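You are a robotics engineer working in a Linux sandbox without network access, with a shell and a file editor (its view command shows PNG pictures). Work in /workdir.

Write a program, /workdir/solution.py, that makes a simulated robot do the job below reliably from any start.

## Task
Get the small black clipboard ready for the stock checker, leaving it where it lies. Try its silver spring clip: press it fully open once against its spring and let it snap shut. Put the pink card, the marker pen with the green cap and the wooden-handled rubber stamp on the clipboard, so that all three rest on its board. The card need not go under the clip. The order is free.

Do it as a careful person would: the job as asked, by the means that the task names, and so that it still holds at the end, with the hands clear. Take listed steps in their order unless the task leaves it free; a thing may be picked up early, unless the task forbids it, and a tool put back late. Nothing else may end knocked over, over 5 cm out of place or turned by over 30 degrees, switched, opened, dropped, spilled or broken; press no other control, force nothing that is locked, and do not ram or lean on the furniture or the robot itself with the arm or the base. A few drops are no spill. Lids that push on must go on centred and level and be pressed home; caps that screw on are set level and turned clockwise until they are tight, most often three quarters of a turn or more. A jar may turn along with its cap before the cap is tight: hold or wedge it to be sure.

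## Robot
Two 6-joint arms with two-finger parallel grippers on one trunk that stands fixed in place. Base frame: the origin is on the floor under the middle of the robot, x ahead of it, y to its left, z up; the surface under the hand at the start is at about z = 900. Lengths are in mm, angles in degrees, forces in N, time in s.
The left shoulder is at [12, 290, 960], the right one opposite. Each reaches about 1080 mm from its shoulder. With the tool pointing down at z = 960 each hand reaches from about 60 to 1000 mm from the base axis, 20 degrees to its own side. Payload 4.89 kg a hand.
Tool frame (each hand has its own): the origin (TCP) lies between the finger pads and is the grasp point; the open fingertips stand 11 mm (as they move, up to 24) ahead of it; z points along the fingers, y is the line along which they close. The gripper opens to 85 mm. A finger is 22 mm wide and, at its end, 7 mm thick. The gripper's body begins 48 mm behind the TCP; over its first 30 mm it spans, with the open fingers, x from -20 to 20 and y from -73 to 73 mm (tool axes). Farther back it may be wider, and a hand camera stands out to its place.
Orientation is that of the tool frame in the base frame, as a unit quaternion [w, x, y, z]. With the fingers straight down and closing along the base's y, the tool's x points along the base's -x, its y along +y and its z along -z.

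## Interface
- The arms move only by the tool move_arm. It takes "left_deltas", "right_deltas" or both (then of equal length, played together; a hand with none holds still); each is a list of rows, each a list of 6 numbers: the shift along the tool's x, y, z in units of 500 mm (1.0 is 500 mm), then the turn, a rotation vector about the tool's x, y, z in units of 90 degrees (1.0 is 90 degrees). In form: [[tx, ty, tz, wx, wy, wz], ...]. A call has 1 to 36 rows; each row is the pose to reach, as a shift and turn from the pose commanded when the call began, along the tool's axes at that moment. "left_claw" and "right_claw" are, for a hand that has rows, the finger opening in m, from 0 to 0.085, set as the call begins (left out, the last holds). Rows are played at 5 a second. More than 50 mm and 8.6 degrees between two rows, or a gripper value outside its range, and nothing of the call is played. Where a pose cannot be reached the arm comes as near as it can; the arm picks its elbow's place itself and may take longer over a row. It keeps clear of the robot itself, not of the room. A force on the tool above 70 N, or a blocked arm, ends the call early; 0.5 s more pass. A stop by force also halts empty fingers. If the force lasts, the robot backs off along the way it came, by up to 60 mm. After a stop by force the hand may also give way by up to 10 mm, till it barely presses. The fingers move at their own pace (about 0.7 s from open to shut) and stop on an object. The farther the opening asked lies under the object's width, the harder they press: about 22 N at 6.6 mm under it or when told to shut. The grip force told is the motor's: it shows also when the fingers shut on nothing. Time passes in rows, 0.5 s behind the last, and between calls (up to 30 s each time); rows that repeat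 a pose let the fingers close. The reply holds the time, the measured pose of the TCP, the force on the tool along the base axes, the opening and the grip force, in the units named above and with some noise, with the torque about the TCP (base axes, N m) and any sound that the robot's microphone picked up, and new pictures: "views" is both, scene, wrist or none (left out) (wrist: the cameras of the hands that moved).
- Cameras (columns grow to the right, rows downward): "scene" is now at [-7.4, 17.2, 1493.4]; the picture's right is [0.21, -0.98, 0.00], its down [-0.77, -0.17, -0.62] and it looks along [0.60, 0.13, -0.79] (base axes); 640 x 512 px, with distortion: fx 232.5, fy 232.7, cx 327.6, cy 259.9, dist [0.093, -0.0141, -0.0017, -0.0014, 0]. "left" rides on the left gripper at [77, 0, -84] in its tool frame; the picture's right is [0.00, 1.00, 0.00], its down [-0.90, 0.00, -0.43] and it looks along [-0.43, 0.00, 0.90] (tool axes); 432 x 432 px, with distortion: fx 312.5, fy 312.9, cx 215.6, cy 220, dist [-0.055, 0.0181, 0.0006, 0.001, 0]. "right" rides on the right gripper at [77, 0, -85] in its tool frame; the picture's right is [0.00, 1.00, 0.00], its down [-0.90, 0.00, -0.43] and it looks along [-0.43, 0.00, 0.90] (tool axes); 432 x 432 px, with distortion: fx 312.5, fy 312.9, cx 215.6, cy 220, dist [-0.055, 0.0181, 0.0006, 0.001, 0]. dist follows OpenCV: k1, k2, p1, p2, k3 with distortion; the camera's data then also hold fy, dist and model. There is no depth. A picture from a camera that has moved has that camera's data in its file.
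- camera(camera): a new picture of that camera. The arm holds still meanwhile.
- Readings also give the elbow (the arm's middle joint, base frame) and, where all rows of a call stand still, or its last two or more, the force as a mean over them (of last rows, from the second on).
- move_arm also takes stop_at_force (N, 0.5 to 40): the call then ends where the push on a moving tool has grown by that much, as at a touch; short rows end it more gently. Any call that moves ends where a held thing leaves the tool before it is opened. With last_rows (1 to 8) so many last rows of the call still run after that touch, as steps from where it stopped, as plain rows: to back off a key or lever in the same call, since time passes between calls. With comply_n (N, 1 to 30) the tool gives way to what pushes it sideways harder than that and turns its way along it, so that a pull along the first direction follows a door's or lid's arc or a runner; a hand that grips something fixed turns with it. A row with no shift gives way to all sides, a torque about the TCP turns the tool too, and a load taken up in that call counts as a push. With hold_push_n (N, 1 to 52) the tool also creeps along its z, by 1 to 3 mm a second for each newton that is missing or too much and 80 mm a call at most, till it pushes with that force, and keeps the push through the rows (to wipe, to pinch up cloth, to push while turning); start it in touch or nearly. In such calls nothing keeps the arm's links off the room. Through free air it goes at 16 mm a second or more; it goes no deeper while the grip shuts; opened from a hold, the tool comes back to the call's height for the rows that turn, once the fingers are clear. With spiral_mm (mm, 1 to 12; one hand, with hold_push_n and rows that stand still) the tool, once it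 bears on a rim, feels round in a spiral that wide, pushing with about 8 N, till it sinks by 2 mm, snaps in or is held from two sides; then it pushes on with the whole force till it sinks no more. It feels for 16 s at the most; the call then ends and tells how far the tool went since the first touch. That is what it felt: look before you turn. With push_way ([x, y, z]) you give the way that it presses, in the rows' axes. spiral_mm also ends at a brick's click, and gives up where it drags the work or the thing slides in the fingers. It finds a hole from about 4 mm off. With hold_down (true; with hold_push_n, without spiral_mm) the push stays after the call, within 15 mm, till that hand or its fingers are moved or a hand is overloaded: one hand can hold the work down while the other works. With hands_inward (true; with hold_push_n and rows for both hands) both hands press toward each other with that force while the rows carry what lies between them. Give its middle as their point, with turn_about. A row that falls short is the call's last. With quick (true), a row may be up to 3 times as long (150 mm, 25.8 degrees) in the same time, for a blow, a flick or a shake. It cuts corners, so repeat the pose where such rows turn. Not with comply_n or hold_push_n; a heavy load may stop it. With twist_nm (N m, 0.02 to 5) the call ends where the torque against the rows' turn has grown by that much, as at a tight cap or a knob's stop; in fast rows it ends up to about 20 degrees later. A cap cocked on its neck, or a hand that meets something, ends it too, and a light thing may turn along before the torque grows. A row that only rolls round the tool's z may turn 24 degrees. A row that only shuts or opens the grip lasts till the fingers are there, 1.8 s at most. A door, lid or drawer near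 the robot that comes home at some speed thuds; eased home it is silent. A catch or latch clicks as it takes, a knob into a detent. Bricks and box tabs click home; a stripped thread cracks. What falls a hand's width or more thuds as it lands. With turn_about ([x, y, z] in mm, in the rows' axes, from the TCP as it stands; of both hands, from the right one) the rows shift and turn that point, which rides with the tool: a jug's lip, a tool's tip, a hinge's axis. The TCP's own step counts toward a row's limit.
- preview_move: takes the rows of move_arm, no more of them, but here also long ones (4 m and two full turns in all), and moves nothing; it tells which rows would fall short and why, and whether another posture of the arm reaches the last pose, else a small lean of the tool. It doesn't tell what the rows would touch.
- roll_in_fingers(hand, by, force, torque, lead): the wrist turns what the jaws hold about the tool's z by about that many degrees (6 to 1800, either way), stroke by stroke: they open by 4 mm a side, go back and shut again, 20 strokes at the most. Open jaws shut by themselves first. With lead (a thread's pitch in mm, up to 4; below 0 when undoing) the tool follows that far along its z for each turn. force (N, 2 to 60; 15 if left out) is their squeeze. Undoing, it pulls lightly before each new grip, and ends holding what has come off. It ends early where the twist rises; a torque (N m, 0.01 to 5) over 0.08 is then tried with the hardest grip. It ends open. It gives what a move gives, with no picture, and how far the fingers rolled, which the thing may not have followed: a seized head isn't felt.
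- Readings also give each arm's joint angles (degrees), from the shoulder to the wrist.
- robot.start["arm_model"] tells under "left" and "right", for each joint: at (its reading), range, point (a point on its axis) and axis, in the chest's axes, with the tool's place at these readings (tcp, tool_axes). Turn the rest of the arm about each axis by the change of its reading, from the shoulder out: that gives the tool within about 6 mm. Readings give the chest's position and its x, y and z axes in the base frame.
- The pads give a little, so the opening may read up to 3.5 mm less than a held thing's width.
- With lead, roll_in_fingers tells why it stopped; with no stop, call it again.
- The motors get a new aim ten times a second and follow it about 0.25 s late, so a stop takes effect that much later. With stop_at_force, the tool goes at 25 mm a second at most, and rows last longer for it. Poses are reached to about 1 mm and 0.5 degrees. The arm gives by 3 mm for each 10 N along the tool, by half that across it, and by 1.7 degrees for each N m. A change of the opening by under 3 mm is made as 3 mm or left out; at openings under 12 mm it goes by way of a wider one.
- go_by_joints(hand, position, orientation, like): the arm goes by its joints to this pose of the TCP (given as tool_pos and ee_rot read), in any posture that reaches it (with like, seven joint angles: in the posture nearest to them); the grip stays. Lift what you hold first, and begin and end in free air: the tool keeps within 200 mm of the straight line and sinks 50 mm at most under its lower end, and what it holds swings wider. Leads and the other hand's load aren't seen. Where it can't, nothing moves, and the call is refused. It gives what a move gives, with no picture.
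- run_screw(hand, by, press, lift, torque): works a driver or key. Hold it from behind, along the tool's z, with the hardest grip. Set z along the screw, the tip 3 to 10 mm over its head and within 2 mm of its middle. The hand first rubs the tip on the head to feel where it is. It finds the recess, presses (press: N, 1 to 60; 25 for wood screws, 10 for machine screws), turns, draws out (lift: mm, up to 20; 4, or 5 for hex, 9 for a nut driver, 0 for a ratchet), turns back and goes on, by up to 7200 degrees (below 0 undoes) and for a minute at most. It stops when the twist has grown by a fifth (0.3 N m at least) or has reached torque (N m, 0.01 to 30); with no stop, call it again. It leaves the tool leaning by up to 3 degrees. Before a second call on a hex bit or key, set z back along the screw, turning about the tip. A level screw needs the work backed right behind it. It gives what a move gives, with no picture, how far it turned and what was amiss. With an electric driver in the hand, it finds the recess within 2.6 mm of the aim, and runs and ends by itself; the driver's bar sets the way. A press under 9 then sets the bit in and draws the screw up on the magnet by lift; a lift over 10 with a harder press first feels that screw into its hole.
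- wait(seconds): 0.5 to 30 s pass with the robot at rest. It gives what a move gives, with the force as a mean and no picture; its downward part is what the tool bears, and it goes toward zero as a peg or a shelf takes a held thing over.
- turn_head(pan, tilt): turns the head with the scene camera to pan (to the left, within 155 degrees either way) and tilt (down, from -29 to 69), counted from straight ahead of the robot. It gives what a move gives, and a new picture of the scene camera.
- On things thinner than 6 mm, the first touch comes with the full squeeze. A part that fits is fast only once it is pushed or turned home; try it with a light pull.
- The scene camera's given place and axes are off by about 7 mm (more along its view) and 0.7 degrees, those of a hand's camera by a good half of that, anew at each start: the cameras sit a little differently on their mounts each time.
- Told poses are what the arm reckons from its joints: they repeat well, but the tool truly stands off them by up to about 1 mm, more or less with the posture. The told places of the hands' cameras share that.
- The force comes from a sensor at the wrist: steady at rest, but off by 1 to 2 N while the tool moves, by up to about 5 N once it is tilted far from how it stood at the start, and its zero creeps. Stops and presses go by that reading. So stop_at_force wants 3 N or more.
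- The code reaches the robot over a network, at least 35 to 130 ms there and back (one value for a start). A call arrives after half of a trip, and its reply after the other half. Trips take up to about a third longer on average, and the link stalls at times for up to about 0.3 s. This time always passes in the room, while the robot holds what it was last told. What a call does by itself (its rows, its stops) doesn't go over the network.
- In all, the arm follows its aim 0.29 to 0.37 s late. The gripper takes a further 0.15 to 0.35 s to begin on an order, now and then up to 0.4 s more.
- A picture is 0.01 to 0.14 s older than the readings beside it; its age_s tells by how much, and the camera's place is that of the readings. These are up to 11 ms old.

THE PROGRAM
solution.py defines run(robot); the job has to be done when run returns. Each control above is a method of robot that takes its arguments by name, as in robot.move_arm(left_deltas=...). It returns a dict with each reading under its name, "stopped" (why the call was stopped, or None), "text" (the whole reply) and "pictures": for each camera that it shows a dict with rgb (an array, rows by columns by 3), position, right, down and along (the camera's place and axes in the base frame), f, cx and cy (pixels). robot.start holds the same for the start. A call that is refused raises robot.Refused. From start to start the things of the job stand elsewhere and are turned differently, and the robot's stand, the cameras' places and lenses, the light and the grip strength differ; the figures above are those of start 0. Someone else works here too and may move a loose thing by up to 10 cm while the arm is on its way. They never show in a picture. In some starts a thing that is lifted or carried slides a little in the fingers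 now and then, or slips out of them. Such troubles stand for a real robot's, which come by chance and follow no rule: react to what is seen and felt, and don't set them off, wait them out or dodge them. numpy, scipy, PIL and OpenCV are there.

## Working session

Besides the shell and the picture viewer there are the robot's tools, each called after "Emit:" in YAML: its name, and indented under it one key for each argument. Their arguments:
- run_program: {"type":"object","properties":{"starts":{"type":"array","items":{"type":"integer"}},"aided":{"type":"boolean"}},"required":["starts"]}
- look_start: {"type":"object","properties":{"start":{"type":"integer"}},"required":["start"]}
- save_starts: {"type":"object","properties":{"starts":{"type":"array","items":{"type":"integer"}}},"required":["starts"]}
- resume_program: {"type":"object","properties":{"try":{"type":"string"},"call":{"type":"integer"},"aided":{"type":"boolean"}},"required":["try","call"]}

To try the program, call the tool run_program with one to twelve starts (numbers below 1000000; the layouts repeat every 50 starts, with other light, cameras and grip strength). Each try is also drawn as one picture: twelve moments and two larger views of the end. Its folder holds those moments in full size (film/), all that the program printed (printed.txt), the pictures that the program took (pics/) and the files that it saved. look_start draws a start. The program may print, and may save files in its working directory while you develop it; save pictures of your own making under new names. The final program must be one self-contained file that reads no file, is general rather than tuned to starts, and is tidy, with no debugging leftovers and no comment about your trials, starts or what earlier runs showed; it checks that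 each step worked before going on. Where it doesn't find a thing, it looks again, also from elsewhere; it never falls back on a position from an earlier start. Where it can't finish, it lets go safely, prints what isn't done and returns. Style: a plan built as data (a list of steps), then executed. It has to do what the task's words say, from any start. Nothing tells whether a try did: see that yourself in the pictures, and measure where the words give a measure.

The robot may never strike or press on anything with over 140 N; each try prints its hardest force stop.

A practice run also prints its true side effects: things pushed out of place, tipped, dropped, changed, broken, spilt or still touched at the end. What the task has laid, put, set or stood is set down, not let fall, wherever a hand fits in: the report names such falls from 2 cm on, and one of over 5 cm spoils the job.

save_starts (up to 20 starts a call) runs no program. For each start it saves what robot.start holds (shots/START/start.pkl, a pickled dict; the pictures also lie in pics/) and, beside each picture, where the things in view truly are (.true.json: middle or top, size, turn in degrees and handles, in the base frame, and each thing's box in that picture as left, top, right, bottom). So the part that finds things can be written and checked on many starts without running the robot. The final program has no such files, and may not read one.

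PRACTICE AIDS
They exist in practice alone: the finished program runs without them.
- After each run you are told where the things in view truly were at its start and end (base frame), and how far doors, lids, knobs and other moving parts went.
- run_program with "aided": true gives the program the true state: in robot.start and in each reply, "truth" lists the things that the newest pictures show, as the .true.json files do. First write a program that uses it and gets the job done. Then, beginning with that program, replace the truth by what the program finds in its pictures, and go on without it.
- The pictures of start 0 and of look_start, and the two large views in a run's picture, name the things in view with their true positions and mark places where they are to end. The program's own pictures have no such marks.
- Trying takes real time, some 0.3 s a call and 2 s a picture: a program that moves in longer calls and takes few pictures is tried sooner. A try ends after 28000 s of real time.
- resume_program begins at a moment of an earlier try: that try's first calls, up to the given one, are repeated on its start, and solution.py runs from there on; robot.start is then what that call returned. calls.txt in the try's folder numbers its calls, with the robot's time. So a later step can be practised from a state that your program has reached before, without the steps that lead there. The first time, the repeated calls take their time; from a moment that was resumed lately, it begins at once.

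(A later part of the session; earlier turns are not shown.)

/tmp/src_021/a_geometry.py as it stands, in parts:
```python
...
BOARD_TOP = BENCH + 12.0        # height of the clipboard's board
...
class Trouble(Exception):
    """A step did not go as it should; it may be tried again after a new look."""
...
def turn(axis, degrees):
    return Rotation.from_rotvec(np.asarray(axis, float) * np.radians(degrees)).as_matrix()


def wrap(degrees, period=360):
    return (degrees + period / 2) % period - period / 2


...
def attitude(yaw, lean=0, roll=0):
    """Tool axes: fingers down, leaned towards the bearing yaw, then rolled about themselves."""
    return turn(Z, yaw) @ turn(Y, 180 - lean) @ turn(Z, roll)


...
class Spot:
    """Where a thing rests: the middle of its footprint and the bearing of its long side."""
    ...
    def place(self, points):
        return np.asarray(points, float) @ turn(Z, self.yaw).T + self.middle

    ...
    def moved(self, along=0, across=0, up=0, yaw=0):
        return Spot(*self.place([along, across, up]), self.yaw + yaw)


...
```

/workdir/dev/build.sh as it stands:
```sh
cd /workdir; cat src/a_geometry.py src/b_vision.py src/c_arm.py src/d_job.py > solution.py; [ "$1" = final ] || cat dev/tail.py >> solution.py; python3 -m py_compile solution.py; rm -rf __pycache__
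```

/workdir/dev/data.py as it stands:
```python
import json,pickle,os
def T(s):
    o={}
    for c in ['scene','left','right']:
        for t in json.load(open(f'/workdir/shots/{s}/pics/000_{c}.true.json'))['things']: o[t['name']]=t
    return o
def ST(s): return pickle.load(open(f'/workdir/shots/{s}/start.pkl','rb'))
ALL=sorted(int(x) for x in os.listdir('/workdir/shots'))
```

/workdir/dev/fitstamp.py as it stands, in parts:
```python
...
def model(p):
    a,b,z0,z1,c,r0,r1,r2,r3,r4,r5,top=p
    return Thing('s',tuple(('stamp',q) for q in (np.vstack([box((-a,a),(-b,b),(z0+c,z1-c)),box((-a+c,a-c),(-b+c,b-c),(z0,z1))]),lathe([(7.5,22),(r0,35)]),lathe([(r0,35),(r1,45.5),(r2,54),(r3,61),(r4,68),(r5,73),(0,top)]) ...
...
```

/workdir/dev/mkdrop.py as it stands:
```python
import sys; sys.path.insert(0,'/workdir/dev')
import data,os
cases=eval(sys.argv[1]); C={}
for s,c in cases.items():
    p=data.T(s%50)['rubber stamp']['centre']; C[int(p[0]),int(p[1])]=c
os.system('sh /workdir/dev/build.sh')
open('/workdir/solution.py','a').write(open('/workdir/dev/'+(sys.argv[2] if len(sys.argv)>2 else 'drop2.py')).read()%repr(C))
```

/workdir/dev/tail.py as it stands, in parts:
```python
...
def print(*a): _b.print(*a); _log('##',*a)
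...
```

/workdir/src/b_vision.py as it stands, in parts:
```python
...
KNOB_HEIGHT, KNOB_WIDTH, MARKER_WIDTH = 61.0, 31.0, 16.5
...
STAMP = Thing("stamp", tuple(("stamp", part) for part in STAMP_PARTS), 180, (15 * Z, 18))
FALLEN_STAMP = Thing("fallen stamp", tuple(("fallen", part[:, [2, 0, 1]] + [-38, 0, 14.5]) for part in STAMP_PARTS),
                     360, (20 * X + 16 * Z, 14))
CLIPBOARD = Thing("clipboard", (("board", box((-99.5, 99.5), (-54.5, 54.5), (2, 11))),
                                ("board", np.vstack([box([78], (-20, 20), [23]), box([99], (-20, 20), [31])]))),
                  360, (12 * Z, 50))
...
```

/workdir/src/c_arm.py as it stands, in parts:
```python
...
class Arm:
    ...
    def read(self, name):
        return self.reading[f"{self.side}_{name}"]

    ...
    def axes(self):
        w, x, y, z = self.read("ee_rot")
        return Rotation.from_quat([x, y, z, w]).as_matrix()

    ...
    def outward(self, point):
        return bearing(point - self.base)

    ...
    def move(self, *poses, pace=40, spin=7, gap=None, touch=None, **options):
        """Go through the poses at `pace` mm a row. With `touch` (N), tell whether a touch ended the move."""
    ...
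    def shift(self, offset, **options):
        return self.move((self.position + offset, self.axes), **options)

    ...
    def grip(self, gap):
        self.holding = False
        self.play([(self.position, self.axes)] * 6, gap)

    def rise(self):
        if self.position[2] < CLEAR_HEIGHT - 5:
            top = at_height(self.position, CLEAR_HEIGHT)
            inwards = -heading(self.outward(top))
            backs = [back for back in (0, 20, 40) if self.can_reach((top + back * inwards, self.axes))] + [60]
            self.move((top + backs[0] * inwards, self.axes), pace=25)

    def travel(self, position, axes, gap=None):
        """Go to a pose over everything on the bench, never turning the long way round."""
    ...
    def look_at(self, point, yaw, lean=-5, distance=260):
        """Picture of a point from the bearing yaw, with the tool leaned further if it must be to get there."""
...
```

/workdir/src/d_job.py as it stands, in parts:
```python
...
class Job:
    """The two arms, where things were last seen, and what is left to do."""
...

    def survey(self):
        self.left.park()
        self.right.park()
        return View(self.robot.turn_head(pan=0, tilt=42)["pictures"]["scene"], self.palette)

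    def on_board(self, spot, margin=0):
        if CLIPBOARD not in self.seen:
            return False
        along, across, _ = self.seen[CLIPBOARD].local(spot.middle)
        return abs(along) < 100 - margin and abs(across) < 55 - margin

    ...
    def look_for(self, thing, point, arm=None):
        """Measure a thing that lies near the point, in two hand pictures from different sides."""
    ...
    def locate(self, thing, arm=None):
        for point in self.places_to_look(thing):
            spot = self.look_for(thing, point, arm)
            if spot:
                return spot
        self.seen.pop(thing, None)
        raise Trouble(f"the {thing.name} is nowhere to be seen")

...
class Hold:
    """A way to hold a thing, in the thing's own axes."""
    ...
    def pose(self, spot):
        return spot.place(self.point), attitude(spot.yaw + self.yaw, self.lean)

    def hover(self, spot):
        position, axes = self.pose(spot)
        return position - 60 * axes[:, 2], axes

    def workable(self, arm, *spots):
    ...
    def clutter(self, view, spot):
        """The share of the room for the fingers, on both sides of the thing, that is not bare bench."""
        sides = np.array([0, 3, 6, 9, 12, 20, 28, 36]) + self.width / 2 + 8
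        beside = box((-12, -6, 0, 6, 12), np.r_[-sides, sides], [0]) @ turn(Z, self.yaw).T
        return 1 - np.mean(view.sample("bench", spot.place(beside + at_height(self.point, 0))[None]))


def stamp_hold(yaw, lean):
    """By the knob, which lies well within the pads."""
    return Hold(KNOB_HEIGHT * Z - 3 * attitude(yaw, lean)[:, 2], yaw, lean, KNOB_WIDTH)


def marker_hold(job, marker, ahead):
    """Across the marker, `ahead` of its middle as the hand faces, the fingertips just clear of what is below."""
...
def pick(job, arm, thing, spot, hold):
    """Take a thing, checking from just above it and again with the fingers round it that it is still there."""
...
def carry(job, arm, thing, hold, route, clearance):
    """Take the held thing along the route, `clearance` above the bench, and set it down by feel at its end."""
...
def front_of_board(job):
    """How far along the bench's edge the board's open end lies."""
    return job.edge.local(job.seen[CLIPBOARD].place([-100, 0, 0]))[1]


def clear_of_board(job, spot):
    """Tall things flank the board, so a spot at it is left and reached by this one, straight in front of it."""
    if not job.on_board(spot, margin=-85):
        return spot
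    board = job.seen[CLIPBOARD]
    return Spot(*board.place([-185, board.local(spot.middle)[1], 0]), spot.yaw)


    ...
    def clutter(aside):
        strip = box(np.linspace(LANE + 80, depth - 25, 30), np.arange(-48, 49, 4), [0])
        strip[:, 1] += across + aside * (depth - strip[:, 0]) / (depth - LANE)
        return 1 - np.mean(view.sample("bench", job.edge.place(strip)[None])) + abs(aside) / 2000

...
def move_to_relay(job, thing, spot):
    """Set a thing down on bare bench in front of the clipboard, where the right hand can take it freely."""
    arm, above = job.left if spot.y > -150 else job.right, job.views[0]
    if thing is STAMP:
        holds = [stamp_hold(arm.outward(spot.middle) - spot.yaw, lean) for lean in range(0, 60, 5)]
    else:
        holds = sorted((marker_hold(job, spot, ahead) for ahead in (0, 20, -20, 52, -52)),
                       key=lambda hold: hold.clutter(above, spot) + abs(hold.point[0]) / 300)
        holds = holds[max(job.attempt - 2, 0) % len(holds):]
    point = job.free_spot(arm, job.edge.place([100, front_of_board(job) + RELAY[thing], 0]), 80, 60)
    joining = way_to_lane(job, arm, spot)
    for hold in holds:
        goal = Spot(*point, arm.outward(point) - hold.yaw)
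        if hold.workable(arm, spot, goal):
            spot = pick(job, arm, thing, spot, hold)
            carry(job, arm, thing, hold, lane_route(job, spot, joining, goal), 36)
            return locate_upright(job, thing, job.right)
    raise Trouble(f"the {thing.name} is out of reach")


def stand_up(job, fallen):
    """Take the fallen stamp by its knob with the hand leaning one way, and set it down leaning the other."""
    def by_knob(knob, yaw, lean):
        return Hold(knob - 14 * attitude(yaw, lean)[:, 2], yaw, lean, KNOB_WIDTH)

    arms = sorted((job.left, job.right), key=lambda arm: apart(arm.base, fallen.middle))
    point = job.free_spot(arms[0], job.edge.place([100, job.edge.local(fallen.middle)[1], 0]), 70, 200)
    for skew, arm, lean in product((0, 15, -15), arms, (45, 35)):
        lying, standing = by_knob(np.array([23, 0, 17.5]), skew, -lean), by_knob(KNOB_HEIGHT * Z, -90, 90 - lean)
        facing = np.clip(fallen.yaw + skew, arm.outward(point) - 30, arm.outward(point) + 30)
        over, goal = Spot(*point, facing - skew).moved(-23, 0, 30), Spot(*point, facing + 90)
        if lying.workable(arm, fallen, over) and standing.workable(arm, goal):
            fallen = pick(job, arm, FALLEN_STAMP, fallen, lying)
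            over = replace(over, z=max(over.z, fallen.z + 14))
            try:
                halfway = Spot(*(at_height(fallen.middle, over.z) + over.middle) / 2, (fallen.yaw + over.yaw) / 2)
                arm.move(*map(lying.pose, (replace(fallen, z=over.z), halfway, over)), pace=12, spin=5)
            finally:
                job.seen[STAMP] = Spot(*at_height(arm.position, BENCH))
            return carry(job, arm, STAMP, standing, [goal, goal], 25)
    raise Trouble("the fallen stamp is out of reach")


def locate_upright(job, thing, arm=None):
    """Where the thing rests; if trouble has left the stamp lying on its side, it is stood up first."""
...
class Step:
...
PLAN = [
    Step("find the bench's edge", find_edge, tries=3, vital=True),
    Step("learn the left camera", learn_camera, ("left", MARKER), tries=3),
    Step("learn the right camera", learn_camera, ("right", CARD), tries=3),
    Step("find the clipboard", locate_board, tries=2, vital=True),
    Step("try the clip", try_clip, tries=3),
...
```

```bash
cd /workdir && cat src/a_geometry.py src/b_vision.py src/c_arm.py src/d_job.py > solution.py && cat >> solution.py <<'E'

def run(robot):
    np.set_printoptions(precision=1, suppress=True, linewidth=200)
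    job = Job(robot); job.survey(); arm = job.right
    print(arm.model['range'])
    fallen = Spot(606.6, -190.5, 900, 9)
    def by_knob(knob, yaw, lean):
        return Hold(knob - 14 * attitude(yaw, lean)[:, 2], yaw, lean, KNOB_WIDTH)
    def show(tag): print(tag, arm.position, arm.read('wrist_force'), arm.read('wrist_torque'), arm.read('joint angles'), arm.reading['stopped'], [l for l in arm.reading['text'].split('\n') if ':' not in l[:28]])
    for lean in (35,):
        h = by_knob(np.array([23, 0, 17.5]), 0, -lean)
        p = np.array([613.4, -102.6, 900]); arm.look_at(p, arm.outward(p) / 2, distance=380); show('look')
        try: arm.travel(*h.hover(fallen), gap=51)
        except Trouble as t: print(t)
        show('hover'); print(h.hover(fallen)[0], h.pose(fallen)[0])
        try: t = arm.move(h.hover(fallen), h.pose(fallen), pace=5, touch=5)
        except Trouble as t: print(t)
        show('pose')
        r = robot.wait(seconds=1); print(r['right_mean force'], r['right_wrist_torque'], r['right_joint angles'])
        robot.turn_head(pan=-15, tilt=42)
        job.left.look_at(np.array([680,-200,1050.]), -80, lean=70, distance=300)
E
```

```text
(no output)
```

Emit:
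run_program:
  starts: [5]
  aided: true

```text
start 5: the program ran to its end; ended at 24 s after 12 calls; force stops 0; side effects: none; picture: runs/032_start5/film.png
truly, at the start (base frame, mm): small clipboard clip middle [909.0, -191.0, 920.0], turned to -0.0 degrees (shut 0.0, open 25.0); index card middle [642.0, -119.0, 901.0], turned 113.0 degrees; small clipboard middle [835.0, -175.0, 909.0], turned -102.0 degrees; marker pen middle [680.0, 327.0, 908.0], turned 0.0 degrees; rubber stamp middle [739.0, 452.0, 939.0], turned -4.0 degrees; white label roll middle [793.0, -319.0, 958.0], turned -90.0 degrees; white label roll middle [757.0, -403.0, 958.0], turned -90.0 degrees; sachet middle [614.0, 186.0, 908.0]; low open carton middle [780.0, -362.0, 952.0], turned -107.0 degrees; marker cap middle [680.0, 272.0, 910.0], turned 0.0 degrees; label roll middle [815.0, -55.0, 929.0], turned -70.0 degrees; sachet middle [644.0, 76.0, 908.0]; label roll middle [738.0, 110.0, 937.0], turned -80.0 degrees; handwritten note middle [605.0, -565.0, 900.0], its own corners [[570.0, -491.0, 901.0], [542.0, -618.0, 900.0], [640.0, -639.0, 900.0], [667.0, -512.0, 900.0]], 100% lying open; label roll middle [828.0, 55.0, 929.0], turned -20.0 degrees
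truly, at the end (base frame, mm): small clipboard clip middle [909.0, -191.0, 920.0], turned to -0.0 degrees (shut 0.0, open 25.0); index card middle [642.0, -119.0, 901.0], turned 113.0 degrees; small clipboard middle [835.0, -175.0, 909.0], turned -102.0 degrees; marker pen middle [680.0, 327.0, 908.0], turned 0.0 degrees; rubber stamp middle [739.0, 452.0, 939.0], turned -4.0 degrees; white label roll middle [792.0, -320.0, 958.0], turned -89.0 degrees; label roll middle [815.0, -55.0, 929.0], turned -70.0 degrees; low open carton middle [779.0, -363.0, 952.0], turned -106.0 degrees; sachet middle [644.0, 76.0, 908.0]; label roll middle [738.0, 110.0, 937.0], turned -80.0 degrees; white label roll middle [756.0, -405.0, 958.0], turned -89.0 degrees; label roll middle [828.0, 55.0, 929.0], turned -20.0 degrees; sachet middle [614.0, 186.0, 908.0]; wad of clear bags middle [940.0, 53.0, 963.0]; marker cap middle [680.0, 272.0, 910.0], turned 0.0 degrees; handwritten note middle [605.0, -565.0, 900.0], its own corners [[570.0, -491.0, 901.0], [542.0, -618.0, 900.0], [640.0, -639.0, 900.0], [667.0, -512.0, 900.0]], 100% lying open
truly, parts that move: small clipboard clip turns from 0 (shut) to 25 (open) degrees: -0 at the start, -0 to -0 on the way, -0 at the end
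[[-170.0, 170.0], [-95.0, 112.0], [0.0, 0.0], [2.0, 164.0], [-66.0, 273.0], [-170.0, 170.0], [-175.0, 175.0]]
look [ 603.6 -104.9 1180. ] [-0.2, -0.2, 0.1] [0.04, -0.04, 0.0] [17.6, 20.6, 0.0, 58.8, 74.4, 89.6, 2.8] None ["right joints allow a turn about the tool's z of: [170.0, -170.0]"]
hover [ 670.9 -180.4  978.5] [1.0, -0.2, 0.9] [0.05, 0.01, -0.03] [9.6, 46.3, 0.0, 46.6, 58.0, 89.8, 0.4] None ["right joints allow a turn about the tool's z of: [170.0, -170.0]"]
[ 671.2 -180.3  978.1] [ 637.2 -185.6  929. ]
pose [ 666.7 -180.7  971.6] [1.1, 0.5, 0.6] [-0.03, 0.04, 0.0] [9.6, 45.6, 0.0, 48.8, 59.5, 89.8, 0.4] stopped in row 5 (right hand): the force on the tool changed by as much as was asked; the commanded pose now lies on the row's line, as far along as the tool got ["right joints allow a turn about the tool's z of: [170.0, -170.0]", "stopped in row 5 (right hand): the force on the tool changed by as much as was asked; the commanded pose now lies on the row's line, as far along as the tool got"]
[0.8, 0.28, 0.51] [0.0, 0.0, -0.01] [9.6, 45.7, 0.0, 48.7, 59.5, 89.8, 0.4]
```

```bash
cd /workdir && ls runs/032_start5/pics/*.png; python3 - <<'E'
import sys,glob; sys.path.insert(0,'/workdir/dev')
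import cv2, numpy as np
fs=sorted(glob.glob('/workdir/runs/032_start5/pics/*.png'))
a=cv2.imread([f for f in fs if 'scene' in f][-1]); b=cv2.imread([f for f in fs if 'left' in f][-1])
a=cv2.resize(a[100:340,220:460],(648,648),interpolation=cv2.INTER_CUBIC); b=cv2.resize(b[::-1,::-1],(648,648),interpolation=cv2.INTER_CUBIC)
cv2.imwrite('/workdir/view/a.png',np.hstack([a,b]))
E
```

```text
runs/032_start5/pics/000_left.png
runs/032_start5/pics/000_right.png
runs/032_start5/pics/000_scene.png
runs/032_start5/pics/003_scene.png
runs/032_start5/pics/005_right.png
runs/032_start5/pics/012_scene.png
runs/032_start5/pics/014_left.png
```

View /workdir/view/a.png

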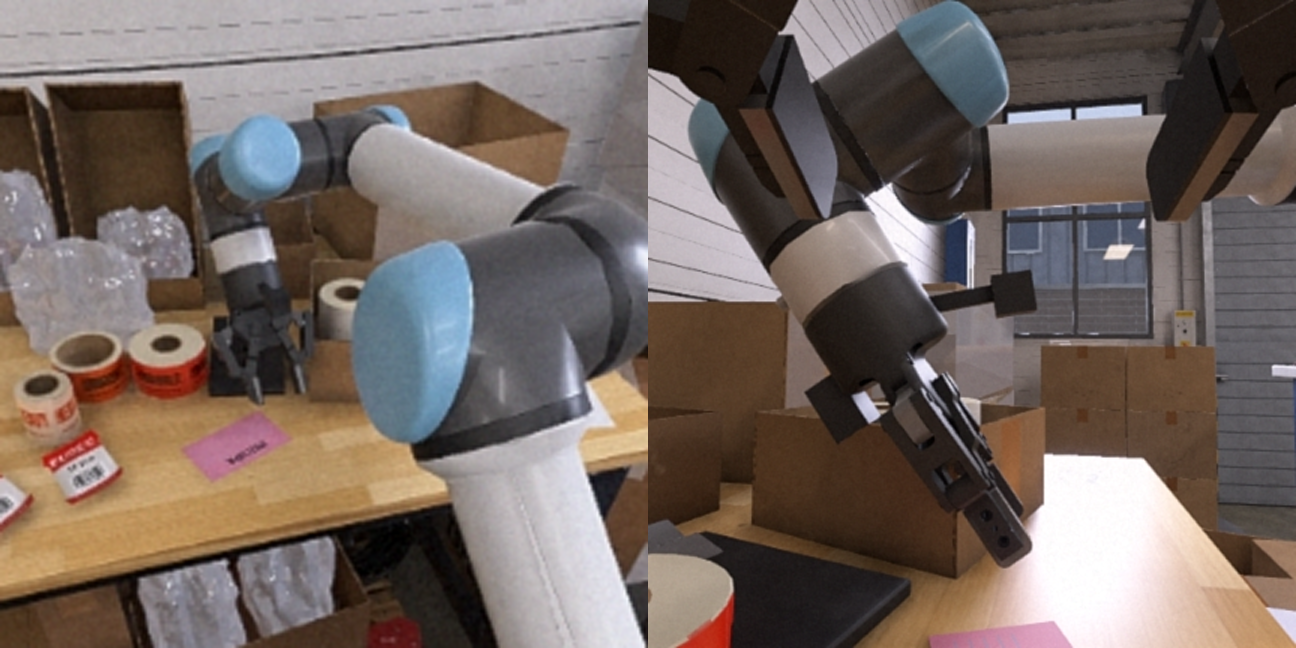

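```bash
cd /workdir && python3 - <<'E'
p='src/d_job.py'; s=open(p).read()
s=s.replace('''    def survey(self):
''','''    def in_turn(self, options, patience):
        """The options, best first; once the step has failed more than `patience` times, the others get their turn."""
        first = max(self.attempt - patience, 0) % len(options)
        return options[first:] + options[:first]

    def survey(self):
''')
s=s.replace('''        holds = sorted((marker_hold(job, spot, ahead) for ahead in (0, 20, -20, 52, -52)),
                       key=lambda hold: hold.clutter(above, spot) + abs(hold.point[0]) / 300)
        holds = holds[max(job.attempt - 2, 0) % len(holds):]
''','''        holds = [marker_hold(job, spot, ahead) for ahead in (0, 20, -20, 52, -52)]
        holds = job.in_turn(sorted(holds, key=lambda hold: hold.clutter(above, spot) + abs(hold.point[0]) / 300), 2)
''')
s=s.replace('''        position, axes = self.pose(spot)
        return position - 60 * axes[:, 2], axes
''','''        position, axes = self.pose(spot)
        return position + 60 * (Z if self.lean < 0 else -axes[:, 2]), axes
''')
s=s.replace('''    for skew, arm, lean in product((0, 15, -15), arms, (45, 35)):
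        lying, standing = by_knob(np.array([23, 0, 17.5]), skew, -lean), by_knob(KNOB_HEIGHT * Z, -90, 90 - lean)
''','''    ways = job.in_turn([(35, 0), (22, 0), (22, 18), (22, -18), (35, 18), (35, -18), (45, 0), (45, 18), (45, -18)], 1)
    for (lean, skew), arm in product(ways, arms):
        lying = by_knob(np.array([23, 0, 17.5]), skew, -lean)
        standing = by_knob(KNOB_HEIGHT * Z, -90, min(90 - lean, 60))
''')
open(p,'w').write(s)
E
cat > dev/fall.py <<'E'


# ======== recovery test: the stamp is laid on its side at given places
_CASES=%s
def _knob(knob,yaw,lean): return Hold(knob-14*attitude(yaw,lean)[:,2],yaw,lean,KNOB_WIDTH)
def _lay(job,u,v,yaw):
    arm=job.right; sp=job.locate(STAMP,arm)
    f=wrap(sp.yaw+90,180); sp=replace(sp,yaw=f+90)
    if abs(f)>35:
        h=stamp_hold(-90,0); sp=pick(job,arm,STAMP,sp,h); carry(job,arm,STAMP,h,[sp,replace(sp,yaw=90)],20); sp=job.locate(STAMP,arm); f=wrap(sp.yaw+90,180); sp=replace(sp,yaw=f+90)
    st=_knob(KNOB_HEIGHT*Z,-90,55); ly=_knob(np.array([23,0,17.5]),0,-35)
    sp=pick(job,arm,STAMP,sp,st)
    g=Spot(*job.edge.place([60,front_of_board(job)+30,0]),0)
    arm.move(st.pose(sp.moved(up=30)),st.pose(Spot(*g.place([20,0,30]),90)),ly.pose(g.moved(up=30)),pace=15,spin=5)
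    arm.move(ly.pose(g.moved(up=-8)),pace=2,touch=4); arm.grip(45); arm.shift(50*Z,pace=8); arm.rise()
    fl=job.look_for(FALLEN_STAMP,g.middle,arm); h=_knob(np.array([23,0,17.5]),0,0); h=Hold(np.array([23,0,28.]),0,0,KNOB_WIDTH)
    fl=pick(job,arm,FALLEN_STAMP,fl,h)
    b=job.seen[CLIPBOARD]; goal=Spot(*b.place([u,v,0]),yaw)
    if job.on_board(goal): goal=replace(goal,z=BOARD_TOP)
    carry(job,arm,FALLEN_STAMP,h,[fl,replace(fl,yaw=yaw/2),replace(fl,yaw=yaw),clear_of_board(job,goal),goal],30)
    job.seen[STAMP]=replace(goal,yaw=0)
def _case(job,c):
    if job.attempt==0:
        _lay(job,*c); raise Trouble(f'TEST laid {c}')
    print('  up at',_s(locate_upright(job,STAMP)),'attempt',job.attempt)
_run2=run
def run(robot):
    c=[t for t in robot.start['truth'] if t['name']=='rubber stamp'][0]['centre']
    PLAN[4:]=[PLAN[6]]+[Step('case',_case,(k,)) for k in _CASES[int(c[0]),int(c[1])]]
    _run2(robot)
E
python3 dev/mkdrop.py '{5:[(-220,-63,9),(-190,-18,-12),(-170,-40,-60)],7:[(-150,-18,-12),(-170,-18,60),(-200,-80,-20)],13:[(-185,-60,5),(-140,-18,165),(-240,-90,-90)],18:[(-60,0,-12),(-160,-18,-100),(-160,-18,80)]}' fall.py
```

```text
(no output)
```

Emit:
run_program:
  starts: [5,7,13,18]
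  aided: true

```text
start 5: the program ran to its end; ended at 341 s after 193 calls; force stops 0; side effects: none; picture: runs/033_start5/film.png
truly, at the start (base frame, mm): small clipboard clip middle [909.0, -191.0, 920.0], turned to -0.0 degrees (shut 0.0, open 25.0); index card middle [642.0, -119.0, 901.0], turned 113.0 degrees; small clipboard middle [835.0, -175.0, 909.0], turned -102.0 degrees; marker pen middle [680.0, 327.0, 908.0], turned 0.0 degrees; rubber stamp middle [739.0, 452.0, 939.0], turned -4.0 degrees; white label roll middle [793.0, -319.0, 958.0], turned -90.0 degrees; white label roll middle [757.0, -403.0, 958.0], turned -90.0 degrees; sachet middle [614.0, 186.0, 908.0]; low open carton middle [780.0, -362.0, 952.0], turned -107.0 degrees; marker cap middle [680.0, 272.0, 910.0], turned 0.0 degrees; label roll middle [815.0, -55.0, 929.0], turned -70.0 degrees; sachet middle [644.0, 76.0, 908.0]; label roll middle [738.0, 110.0, 937.0], turned -80.0 degrees; handwritten note middle [605.0, -565.0, 900.0], its own corners [[570.0, -491.0, 901.0], [542.0, -618.0, 900.0], [640.0, -639.0, 900.0], [667.0, -512.0, 900.0]], 100% lying open; label roll middle [828.0, 55.0, 929.0], turned -20.0 degrees
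truly, at the end (base frame, mm): small clipboard clip middle [909.0, -191.0, 920.0], turned to -0.0 degrees (shut 0.0, open 25.0); index card middle [642.0, -119.0, 901.0], turned 114.0 degrees; small clipboard middle [835.0, -175.0, 909.0], turned -102.0 degrees; marker pen middle [680.0, 327.0, 908.0], turned 0.0 degrees; rubber stamp middle [614.0, -97.0, 941.0], turned -81.0 degrees; handwritten note middle [605.0, -565.0, 900.0], its own corners [[570.0, -491.0, 901.0], [542.0, -618.0, 900.0], [640.0, -639.0, 900.0], [667.0, -512.0, 900.0]], 100% lying open; white label roll middle [757.0, -403.0, 958.0], turned -90.0 degrees; marker cap middle [552.0, 800.0, 910.0], turned -90.0 degrees; marker cap middle [680.0, 272.0, 910.0], turned 0.0 degrees; sachet middle [614.0, 186.0, 908.0]
truly, parts that move: small clipboard clip turns from 0 (shut) to 25 (open) degrees: -0 at the start, -0 to -0 on the way, -0 at the end; tape gun pressure roller turns from 0 (shut) to 360 (open) degrees: -0 at the start, -0 to -0 on the way, -0 at the end
case: TEST laid (-220, -63, 9)
case: the fingers met something on the way to the fallen stamp
  up at (614.0,-95.4,900.0,-81.2) attempt 2
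case: the stamp is no longer where it was
  up at (614.0,-95.2,900.0,-81.2) attempt 1
case: the stamp is no longer where it was
  up at (614.2,-95.1,900.0,-81.8) attempt 1
Not done: the card is not on the board; the marker is not on the board; the stamp is not on the board; the clip has not been tried

start 7: the program ran to its end; ended at 206 s after 117 calls; force stops 0; side effects: none; picture: runs/033_start7/film.png
truly, at the start (base frame, mm): small clipboard clip middle [859.0, -191.0, 920.0], turned to -0.0 degrees (shut 0.0, open 25.0); index card middle [496.0, -36.0, 901.0], turned -18.0 degrees; small clipboard middle [785.0, -175.0, 909.0], turned -102.0 degrees; marker pen middle [630.0, 327.0, 908.0], turned 0.0 degrees; rubber stamp middle [784.0, 387.0, 939.0], turned 131.0 degrees; marker cap middle [630.0, 272.0, 910.0], turned 0.0 degrees; sachet middle [564.0, 186.0, 908.0]; label roll middle [688.0, 110.0, 937.0], turned -80.0 degrees; sachet middle [594.0, 76.0, 908.0]; label roll middle [778.0, 55.0, 929.0], turned -20.0 degrees; white label roll middle [743.0, -319.0, 958.0], turned -90.0 degrees; white label roll middle [707.0, -403.0, 958.0], turned -90.0 degrees; low open carton middle [730.0, -362.0, 952.0], turned -107.0 degrees; label roll middle [765.0, -55.0, 929.0], turned -70.0 degrees; wad of clear bags middle [890.0, 53.0, 963.0]
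truly, at the end (base frame, mm): small clipboard clip middle [859.0, -191.0, 920.0], turned to -0.0 degrees (shut 0.0, open 25.0); index card middle [496.0, -36.0, 901.0], turned -18.0 degrees; small clipboard middle [785.0, -175.0, 909.0], turned -102.0 degrees; marker pen middle [630.0, 327.0, 908.0], turned 0.0 degrees; rubber stamp middle [548.0, -253.0, 939.0], turned 80.0 degrees; handwritten note middle [555.0, -565.0, 900.0], its own corners [[520.0, -491.0, 901.0], [492.0, -618.0, 900.0], [590.0, -639.0, 900.0], [617.0, -512.0, 900.0]], 100% lying open; white label roll middle [707.0, -403.0, 958.0], turned -90.0 degrees; marker cap middle [630.0, 272.0, 910.0], turned 0.0 degrees; low open carton middle [730.0, -362.0, 952.0], turned -107.0 degrees; marker cap middle [502.0, 800.0, 910.0], turned -90.0 degrees; sachet middle [564.0, 186.0, 908.0]; white label roll middle [743.0, -319.0, 958.0], turned -90.0 degrees; marker pen middle [557.0, 800.0, 908.0], turned -90.0 degrees
truly, parts that move: small clipboard clip turns from 0 (shut) to 25 (open) degrees: -0 at the start, -0 to -0 on the way, -0 at the end; tape gun pressure roller turns from 0 (shut) to 360 (open) degrees: -0 at the start, -0 to -0 on the way, -0 at the end
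case: the stamp is no longer where it was
  up at (548.2,-252.7,900.0,80.0) attempt 1
case: the stamp is no longer where it was
  up at (548.4,-252.8,900.0,80.2) attempt 1
case: the stamp is no longer where it was
  up at (548.1,-252.9,900.0,80.0) attempt 1
Not done: the card is not on the board; the marker is not on the board; the stamp is not on the board; the clip has not been tried

start 13: the program ran to its end; ended at 182 s after 110 calls; force stops 0; side effects: none; picture: runs/033_start13/film.png
truly, at the start (base frame, mm): small clipboard clip middle [859.0, -291.0, 920.0], turned to -0.0 degrees (shut 0.0, open 25.0); index card middle [498.0, -299.0, 901.0], turned -97.0 degrees; small clipboard middle [785.0, -275.0, 909.0], turned -102.0 degrees; marker pen middle [630.0, 227.0, 908.0], turned 0.0 degrees; rubber stamp middle [694.0, 129.0, 939.0], turned -63.0 degrees; white label roll middle [707.0, -503.0, 958.0], turned -90.0 degrees; white label roll middle [743.0, -419.0, 958.0], turned -90.0 degrees; low open carton middle [730.0, -462.0, 952.0], turned -107.0 degrees; sachet middle [564.0, 86.0, 908.0]; sachet middle [594.0, -24.0, 908.0]; marker cap middle [630.0, 172.0, 910.0], turned 0.0 degrees; label roll middle [688.0, 10.0, 937.0], turned -80.0 degrees; handwritten note middle [555.0, -665.0, 900.0], its own corners [[519.0, -591.0, 901.0], [492.0, -718.0, 900.0], [590.0, -739.0, 900.0], [617.0, -612.0, 900.0]], 100% lying open; label roll middle [765.0, -155.0, 929.0], turned -70.0 degrees; label roll middle [778.0, -45.0, 929.0], turned -20.0 degrees; small open carton middle [1015.0, -365.0, 950.0], turned -99.0 degrees
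truly, at the end (base frame, mm): small clipboard clip middle [859.0, -291.0, 920.0], turned to -0.0 degrees (shut 0.0, open 25.0); index card middle [498.0, -299.0, 901.0], turned -97.0 degrees; small clipboard middle [785.0, -275.0, 909.0], turned -102.0 degrees; marker pen middle [630.0, 227.0, 908.0], turned 0.0 degrees; rubber stamp middle [549.0, -349.0, 939.0], turned -98.0 degrees; marker cap middle [502.0, 700.0, 910.0], turned -90.0 degrees; handwritten note middle [555.0, -665.0, 900.0], its own corners [[519.0, -591.0, 901.0], [492.0, -718.0, 900.0], [590.0, -739.0, 900.0], [617.0, -612.0, 900.0]], 100% lying open; white label roll middle [707.0, -503.0, 958.0], turned -90.0 degrees; marker pen middle [557.0, 700.0, 908.0], turned -90.0 degrees; low open carton middle [730.0, -462.0, 952.0], turned -107.0 degrees; white label roll middle [743.0, -419.0, 958.0], turned -90.0 degrees
truly, parts that move: small clipboard clip turns from 0 (shut) to 25 (open) degrees: -0 at the start, -0 to -0 on the way, -0 at the end; tape gun pressure roller turns from 0 (shut) to 360 (open) degrees: -0 at the start, -0 to -0 on the way, -0 at the end
case: the stamp is no longer where it was
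  up at (549.2,-348.7,900.0,81.5) attempt 1
case: the stamp is no longer where it was
  up at (549.2,-348.5,900.0,81.5) attempt 1
case: the stamp is no longer where it was
  up at (549.2,-348.7,900.0,81.5) attempt 1
Not done: the card is not on the board; the marker is not on the board; the stamp is not on the board; the clip has not been tried

start 18: the program ran to its end; ended at 226 s after 132 calls; force stops 0; side effects: none; picture: runs/033_start18/film.png
truly, at the start (base frame, mm): small clipboard clip middle [809.0, -191.0, 920.0], turned to -0.0 degrees (shut 0.0, open 25.0); index card middle [515.0, -115.0, 901.0], turned 71.0 degrees; small clipboard middle [735.0, -175.0, 909.0], turned -102.0 degrees; marker pen middle [580.0, 327.0, 908.0], turned 0.0 degrees; rubber stamp middle [690.0, 298.0, 939.0], turned 15.0 degrees; marker cap middle [580.0, 272.0, 910.0], turned 0.0 degrees; white label roll middle [693.0, -319.0, 958.0], turned -90.0 degrees; white label roll middle [657.0, -403.0, 958.0], turned -90.0 degrees; low open carton middle [680.0, -362.0, 952.0], turned -107.0 degrees; sachet middle [514.0, 186.0, 908.0]; label roll middle [638.0, 110.0, 937.0], turned -80.0 degrees; sachet middle [544.0, 76.0, 908.0]; label roll middle [728.0, 55.0, 929.0], turned -20.0 degrees; label roll middle [715.0, -55.0, 929.0], turned -70.0 degrees; handwritten note middle [505.0, -565.0, 900.0], its own corners [[470.0, -491.0, 901.0], [442.0, -618.0, 900.0], [540.0, -639.0, 900.0], [567.0, -512.0, 900.0]], 100% lying open; wad of clear bags middle [840.0, 53.0, 963.0]
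truly, at the end (base frame, mm): small clipboard clip middle [809.0, -191.0, 920.0], turned to -0.0 degrees (shut 0.0, open 25.0); index card middle [515.0, -115.0, 901.0], turned 71.0 degrees; small clipboard middle [735.0, -175.0, 909.0], turned -102.0 degrees; marker pen middle [580.0, 327.0, 908.0], turned 0.0 degrees; rubber stamp middle [492.0, -248.0, 939.0], turned -90.0 degrees; handwritten note middle [505.0, -565.0, 900.0], its own corners [[470.0, -491.0, 901.0], [442.0, -618.0, 900.0], [540.0, -639.0, 900.0], [567.0, -512.0, 900.0]], 100% lying open; white label roll middle [657.0, -403.0, 958.0], turned -90.0 degrees; marker cap middle [580.0, 272.0, 910.0], turned 0.0 degrees; low open carton middle [680.0, -362.0, 952.0], turned -107.0 degrees; white label roll middle [693.0, -319.0, 958.0], turned -90.0 degrees; sachet middle [514.0, 186.0, 908.0]; marker cap middle [452.0, 800.0, 910.0], turned -90.0 degrees; marker pen middle [507.0, 800.0, 908.0], turned -90.0 degrees
truly, parts that move: small clipboard clip turns from 0 (shut) to 25 (open) degrees: -0 at the start, -0 to -0 on the way, -0 at the end; tape gun pressure roller turns from 0 (shut) to 360 (open) degrees: -0 at the start, -0 to -0 on the way, -0 at the end
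case: the stamp is no longer where it was
  up at (492.6,-248.0,900.0,88.8) attempt 1
case: the stamp is no longer where it was
  up at (492.4,-247.8,900.0,89.0) attempt 1
case: the stamp is no longer where it was
  up at (492.7,-247.8,900.0,89.0) attempt 1
Not done: the card is not on the board; the marker is not on the board; the stamp is not on the board; the clip has not been tried
```

```bash
cd /workdir && grep -v clutter runs/033_start5/log.txt | sed -n '/[0-9] case/,$p' | cut -c1-190 | head -42; python3 - <<'E'
p='/workdir/dev/fall.py'; s=open(p).read()
s=s.replace("    sp=pick(job,arm,STAMP,sp,st)\n","    arm.travel(*st.hover(sp),gap=55); arm.move(st.pose(sp),pace=5); arm.grip(0); arm.holding=True\n")
open(p,'w').write(s)
E
python3 dev/mkdrop.py '{5:[(-220,-63,9),(-190,-18,-12),(-170,-40,-60)],7:[(-150,-18,-12),(-170,-18,60),(-200,-80,-20)],13:[(-185,-60,5),(-140,-18,165),(-240,-90,-90)],18:[(-60,0,-12),(-160,-18,-100),(-160,-18,80)]}' fall.py
```

```text
71 132.1 case
   75 measure stamp (593.7,-248.1,900.0,-59.2) [0.91, 0.84] err(-0.3,1.9,0.0,-1.2)
   78 confirm stamp d [-3.8 -2.6] 0.0 0.63 0.63 err(-4.1,-0.7,0.0,-1.2)
   80 confirm stamp d [-0.3 -0.2] 0.0 0.51 0.51 err(-4.4,-0.9,0.0,-1.2)
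     81 grip 0 [ 580.3 -256.2  968.6] 30.8 23.2
     84 grip 45 [ 584.3 -125.6  931.5] 45.6 0.0
   90 measure fallen stamp (551.4,-124.1,900.0,-0.2) [0.72, 0.74] 
   93 confirm fallen stamp d [ 0.2 -0.3] 0.0 0.69 0.69 
   95 confirm fallen stamp d [0. 0.] -0.2 0.65 0.65 
     96 grip 0 [ 574.1 -124.1  927.9] 31.3 22.6
     100 grip 43 [ 628.4 -187.   928.2] 43.5 0.0
## case: TEST laid (-220, -63, 9)
   107 measure stamp None [0.49, 0.34] 
   111 measure stamp None [0.52, 0.36] 
   115 measure stamp None [0.51, 0.33] 
   119 measure fallen stamp (606.2,-189.4,900.0,9.8) [0.73, 0.75] 
   free [ 593.3 -189.6  900. ] [597.3 -97.6 900. ]
   124 confirm fallen stamp d [ 0.  -0.2] 0.2 0.73 0.73 
## case: the fingers met something on the way to the fallen stamp
   131 measure stamp None [0.49, 0.35] 
   135 measure stamp None [0.51, 0.33] 
   139 measure stamp None [0.52, 0.36] 
   143 measure fallen stamp (606.0,-189.6,900.0,9.5) [0.74, 0.75] 
   free [ 593.3 -189.7  900. ] [613.3 -97.7 900. ]
   148 confirm fallen stamp d [ 0.3 -0.1] 0.0 0.75 0.75 
   150 confirm fallen stamp d [-0.2 -0. ] 0.5 0.7 0.7 
     151 grip 0 [ 633.8 -184.7  930.8] 31.3 22.7
     156 grip 43 [601.3 -99.6 971.2] 43.5 0.0
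   162 measure stamp (614.0,-95.4,900.0,-81.2) [0.84, 0.76] err(-0.0,1.6,-2.0,-0.2)
##   up at (614.0,-95.4,900.0,-81.2) attempt 2
162 291.0 case
   166 measure stamp (613.8,-95.4,900.0,-81.2) [0.84, 0.77] err(-0.2,1.6,-2.0,-0.2)
   169 confirm stamp d [7.8 0.2] -0.8 0.56 0.56 err(7.6,1.8,-2.0,-1.0)
   171 confirm stamp d [1.6 0.9] -3.8 0.32 0.32 err(9.2,2.7,-2.0,-4.8)
## case: the stamp is no longer where it was
   177 measure stamp (614.0,-95.2,900.0,-81.2) [0.83, 0.8] err(0.0,1.8,-2.0,-0.2)
##   up at (614.0,-95.2,900.0,-81.2) attempt 1
177 314.8 case
   181 measure stamp (613.9,-95.3,900.0,-81.5) [0.85, 0.76] err(-0.1,1.7,-2.0,-0.5)
   184 confirm stamp d [7.4 0.4] -0.5 0.55 0.55 err(7.2,2.1,-2.0,-1.0)
   186 confirm stamp d [1.5 0.4] -1.8 0.33 0.33 err(8.7,2.5,-2.0,-2.8)
## case: the stamp is no longer where it was
```

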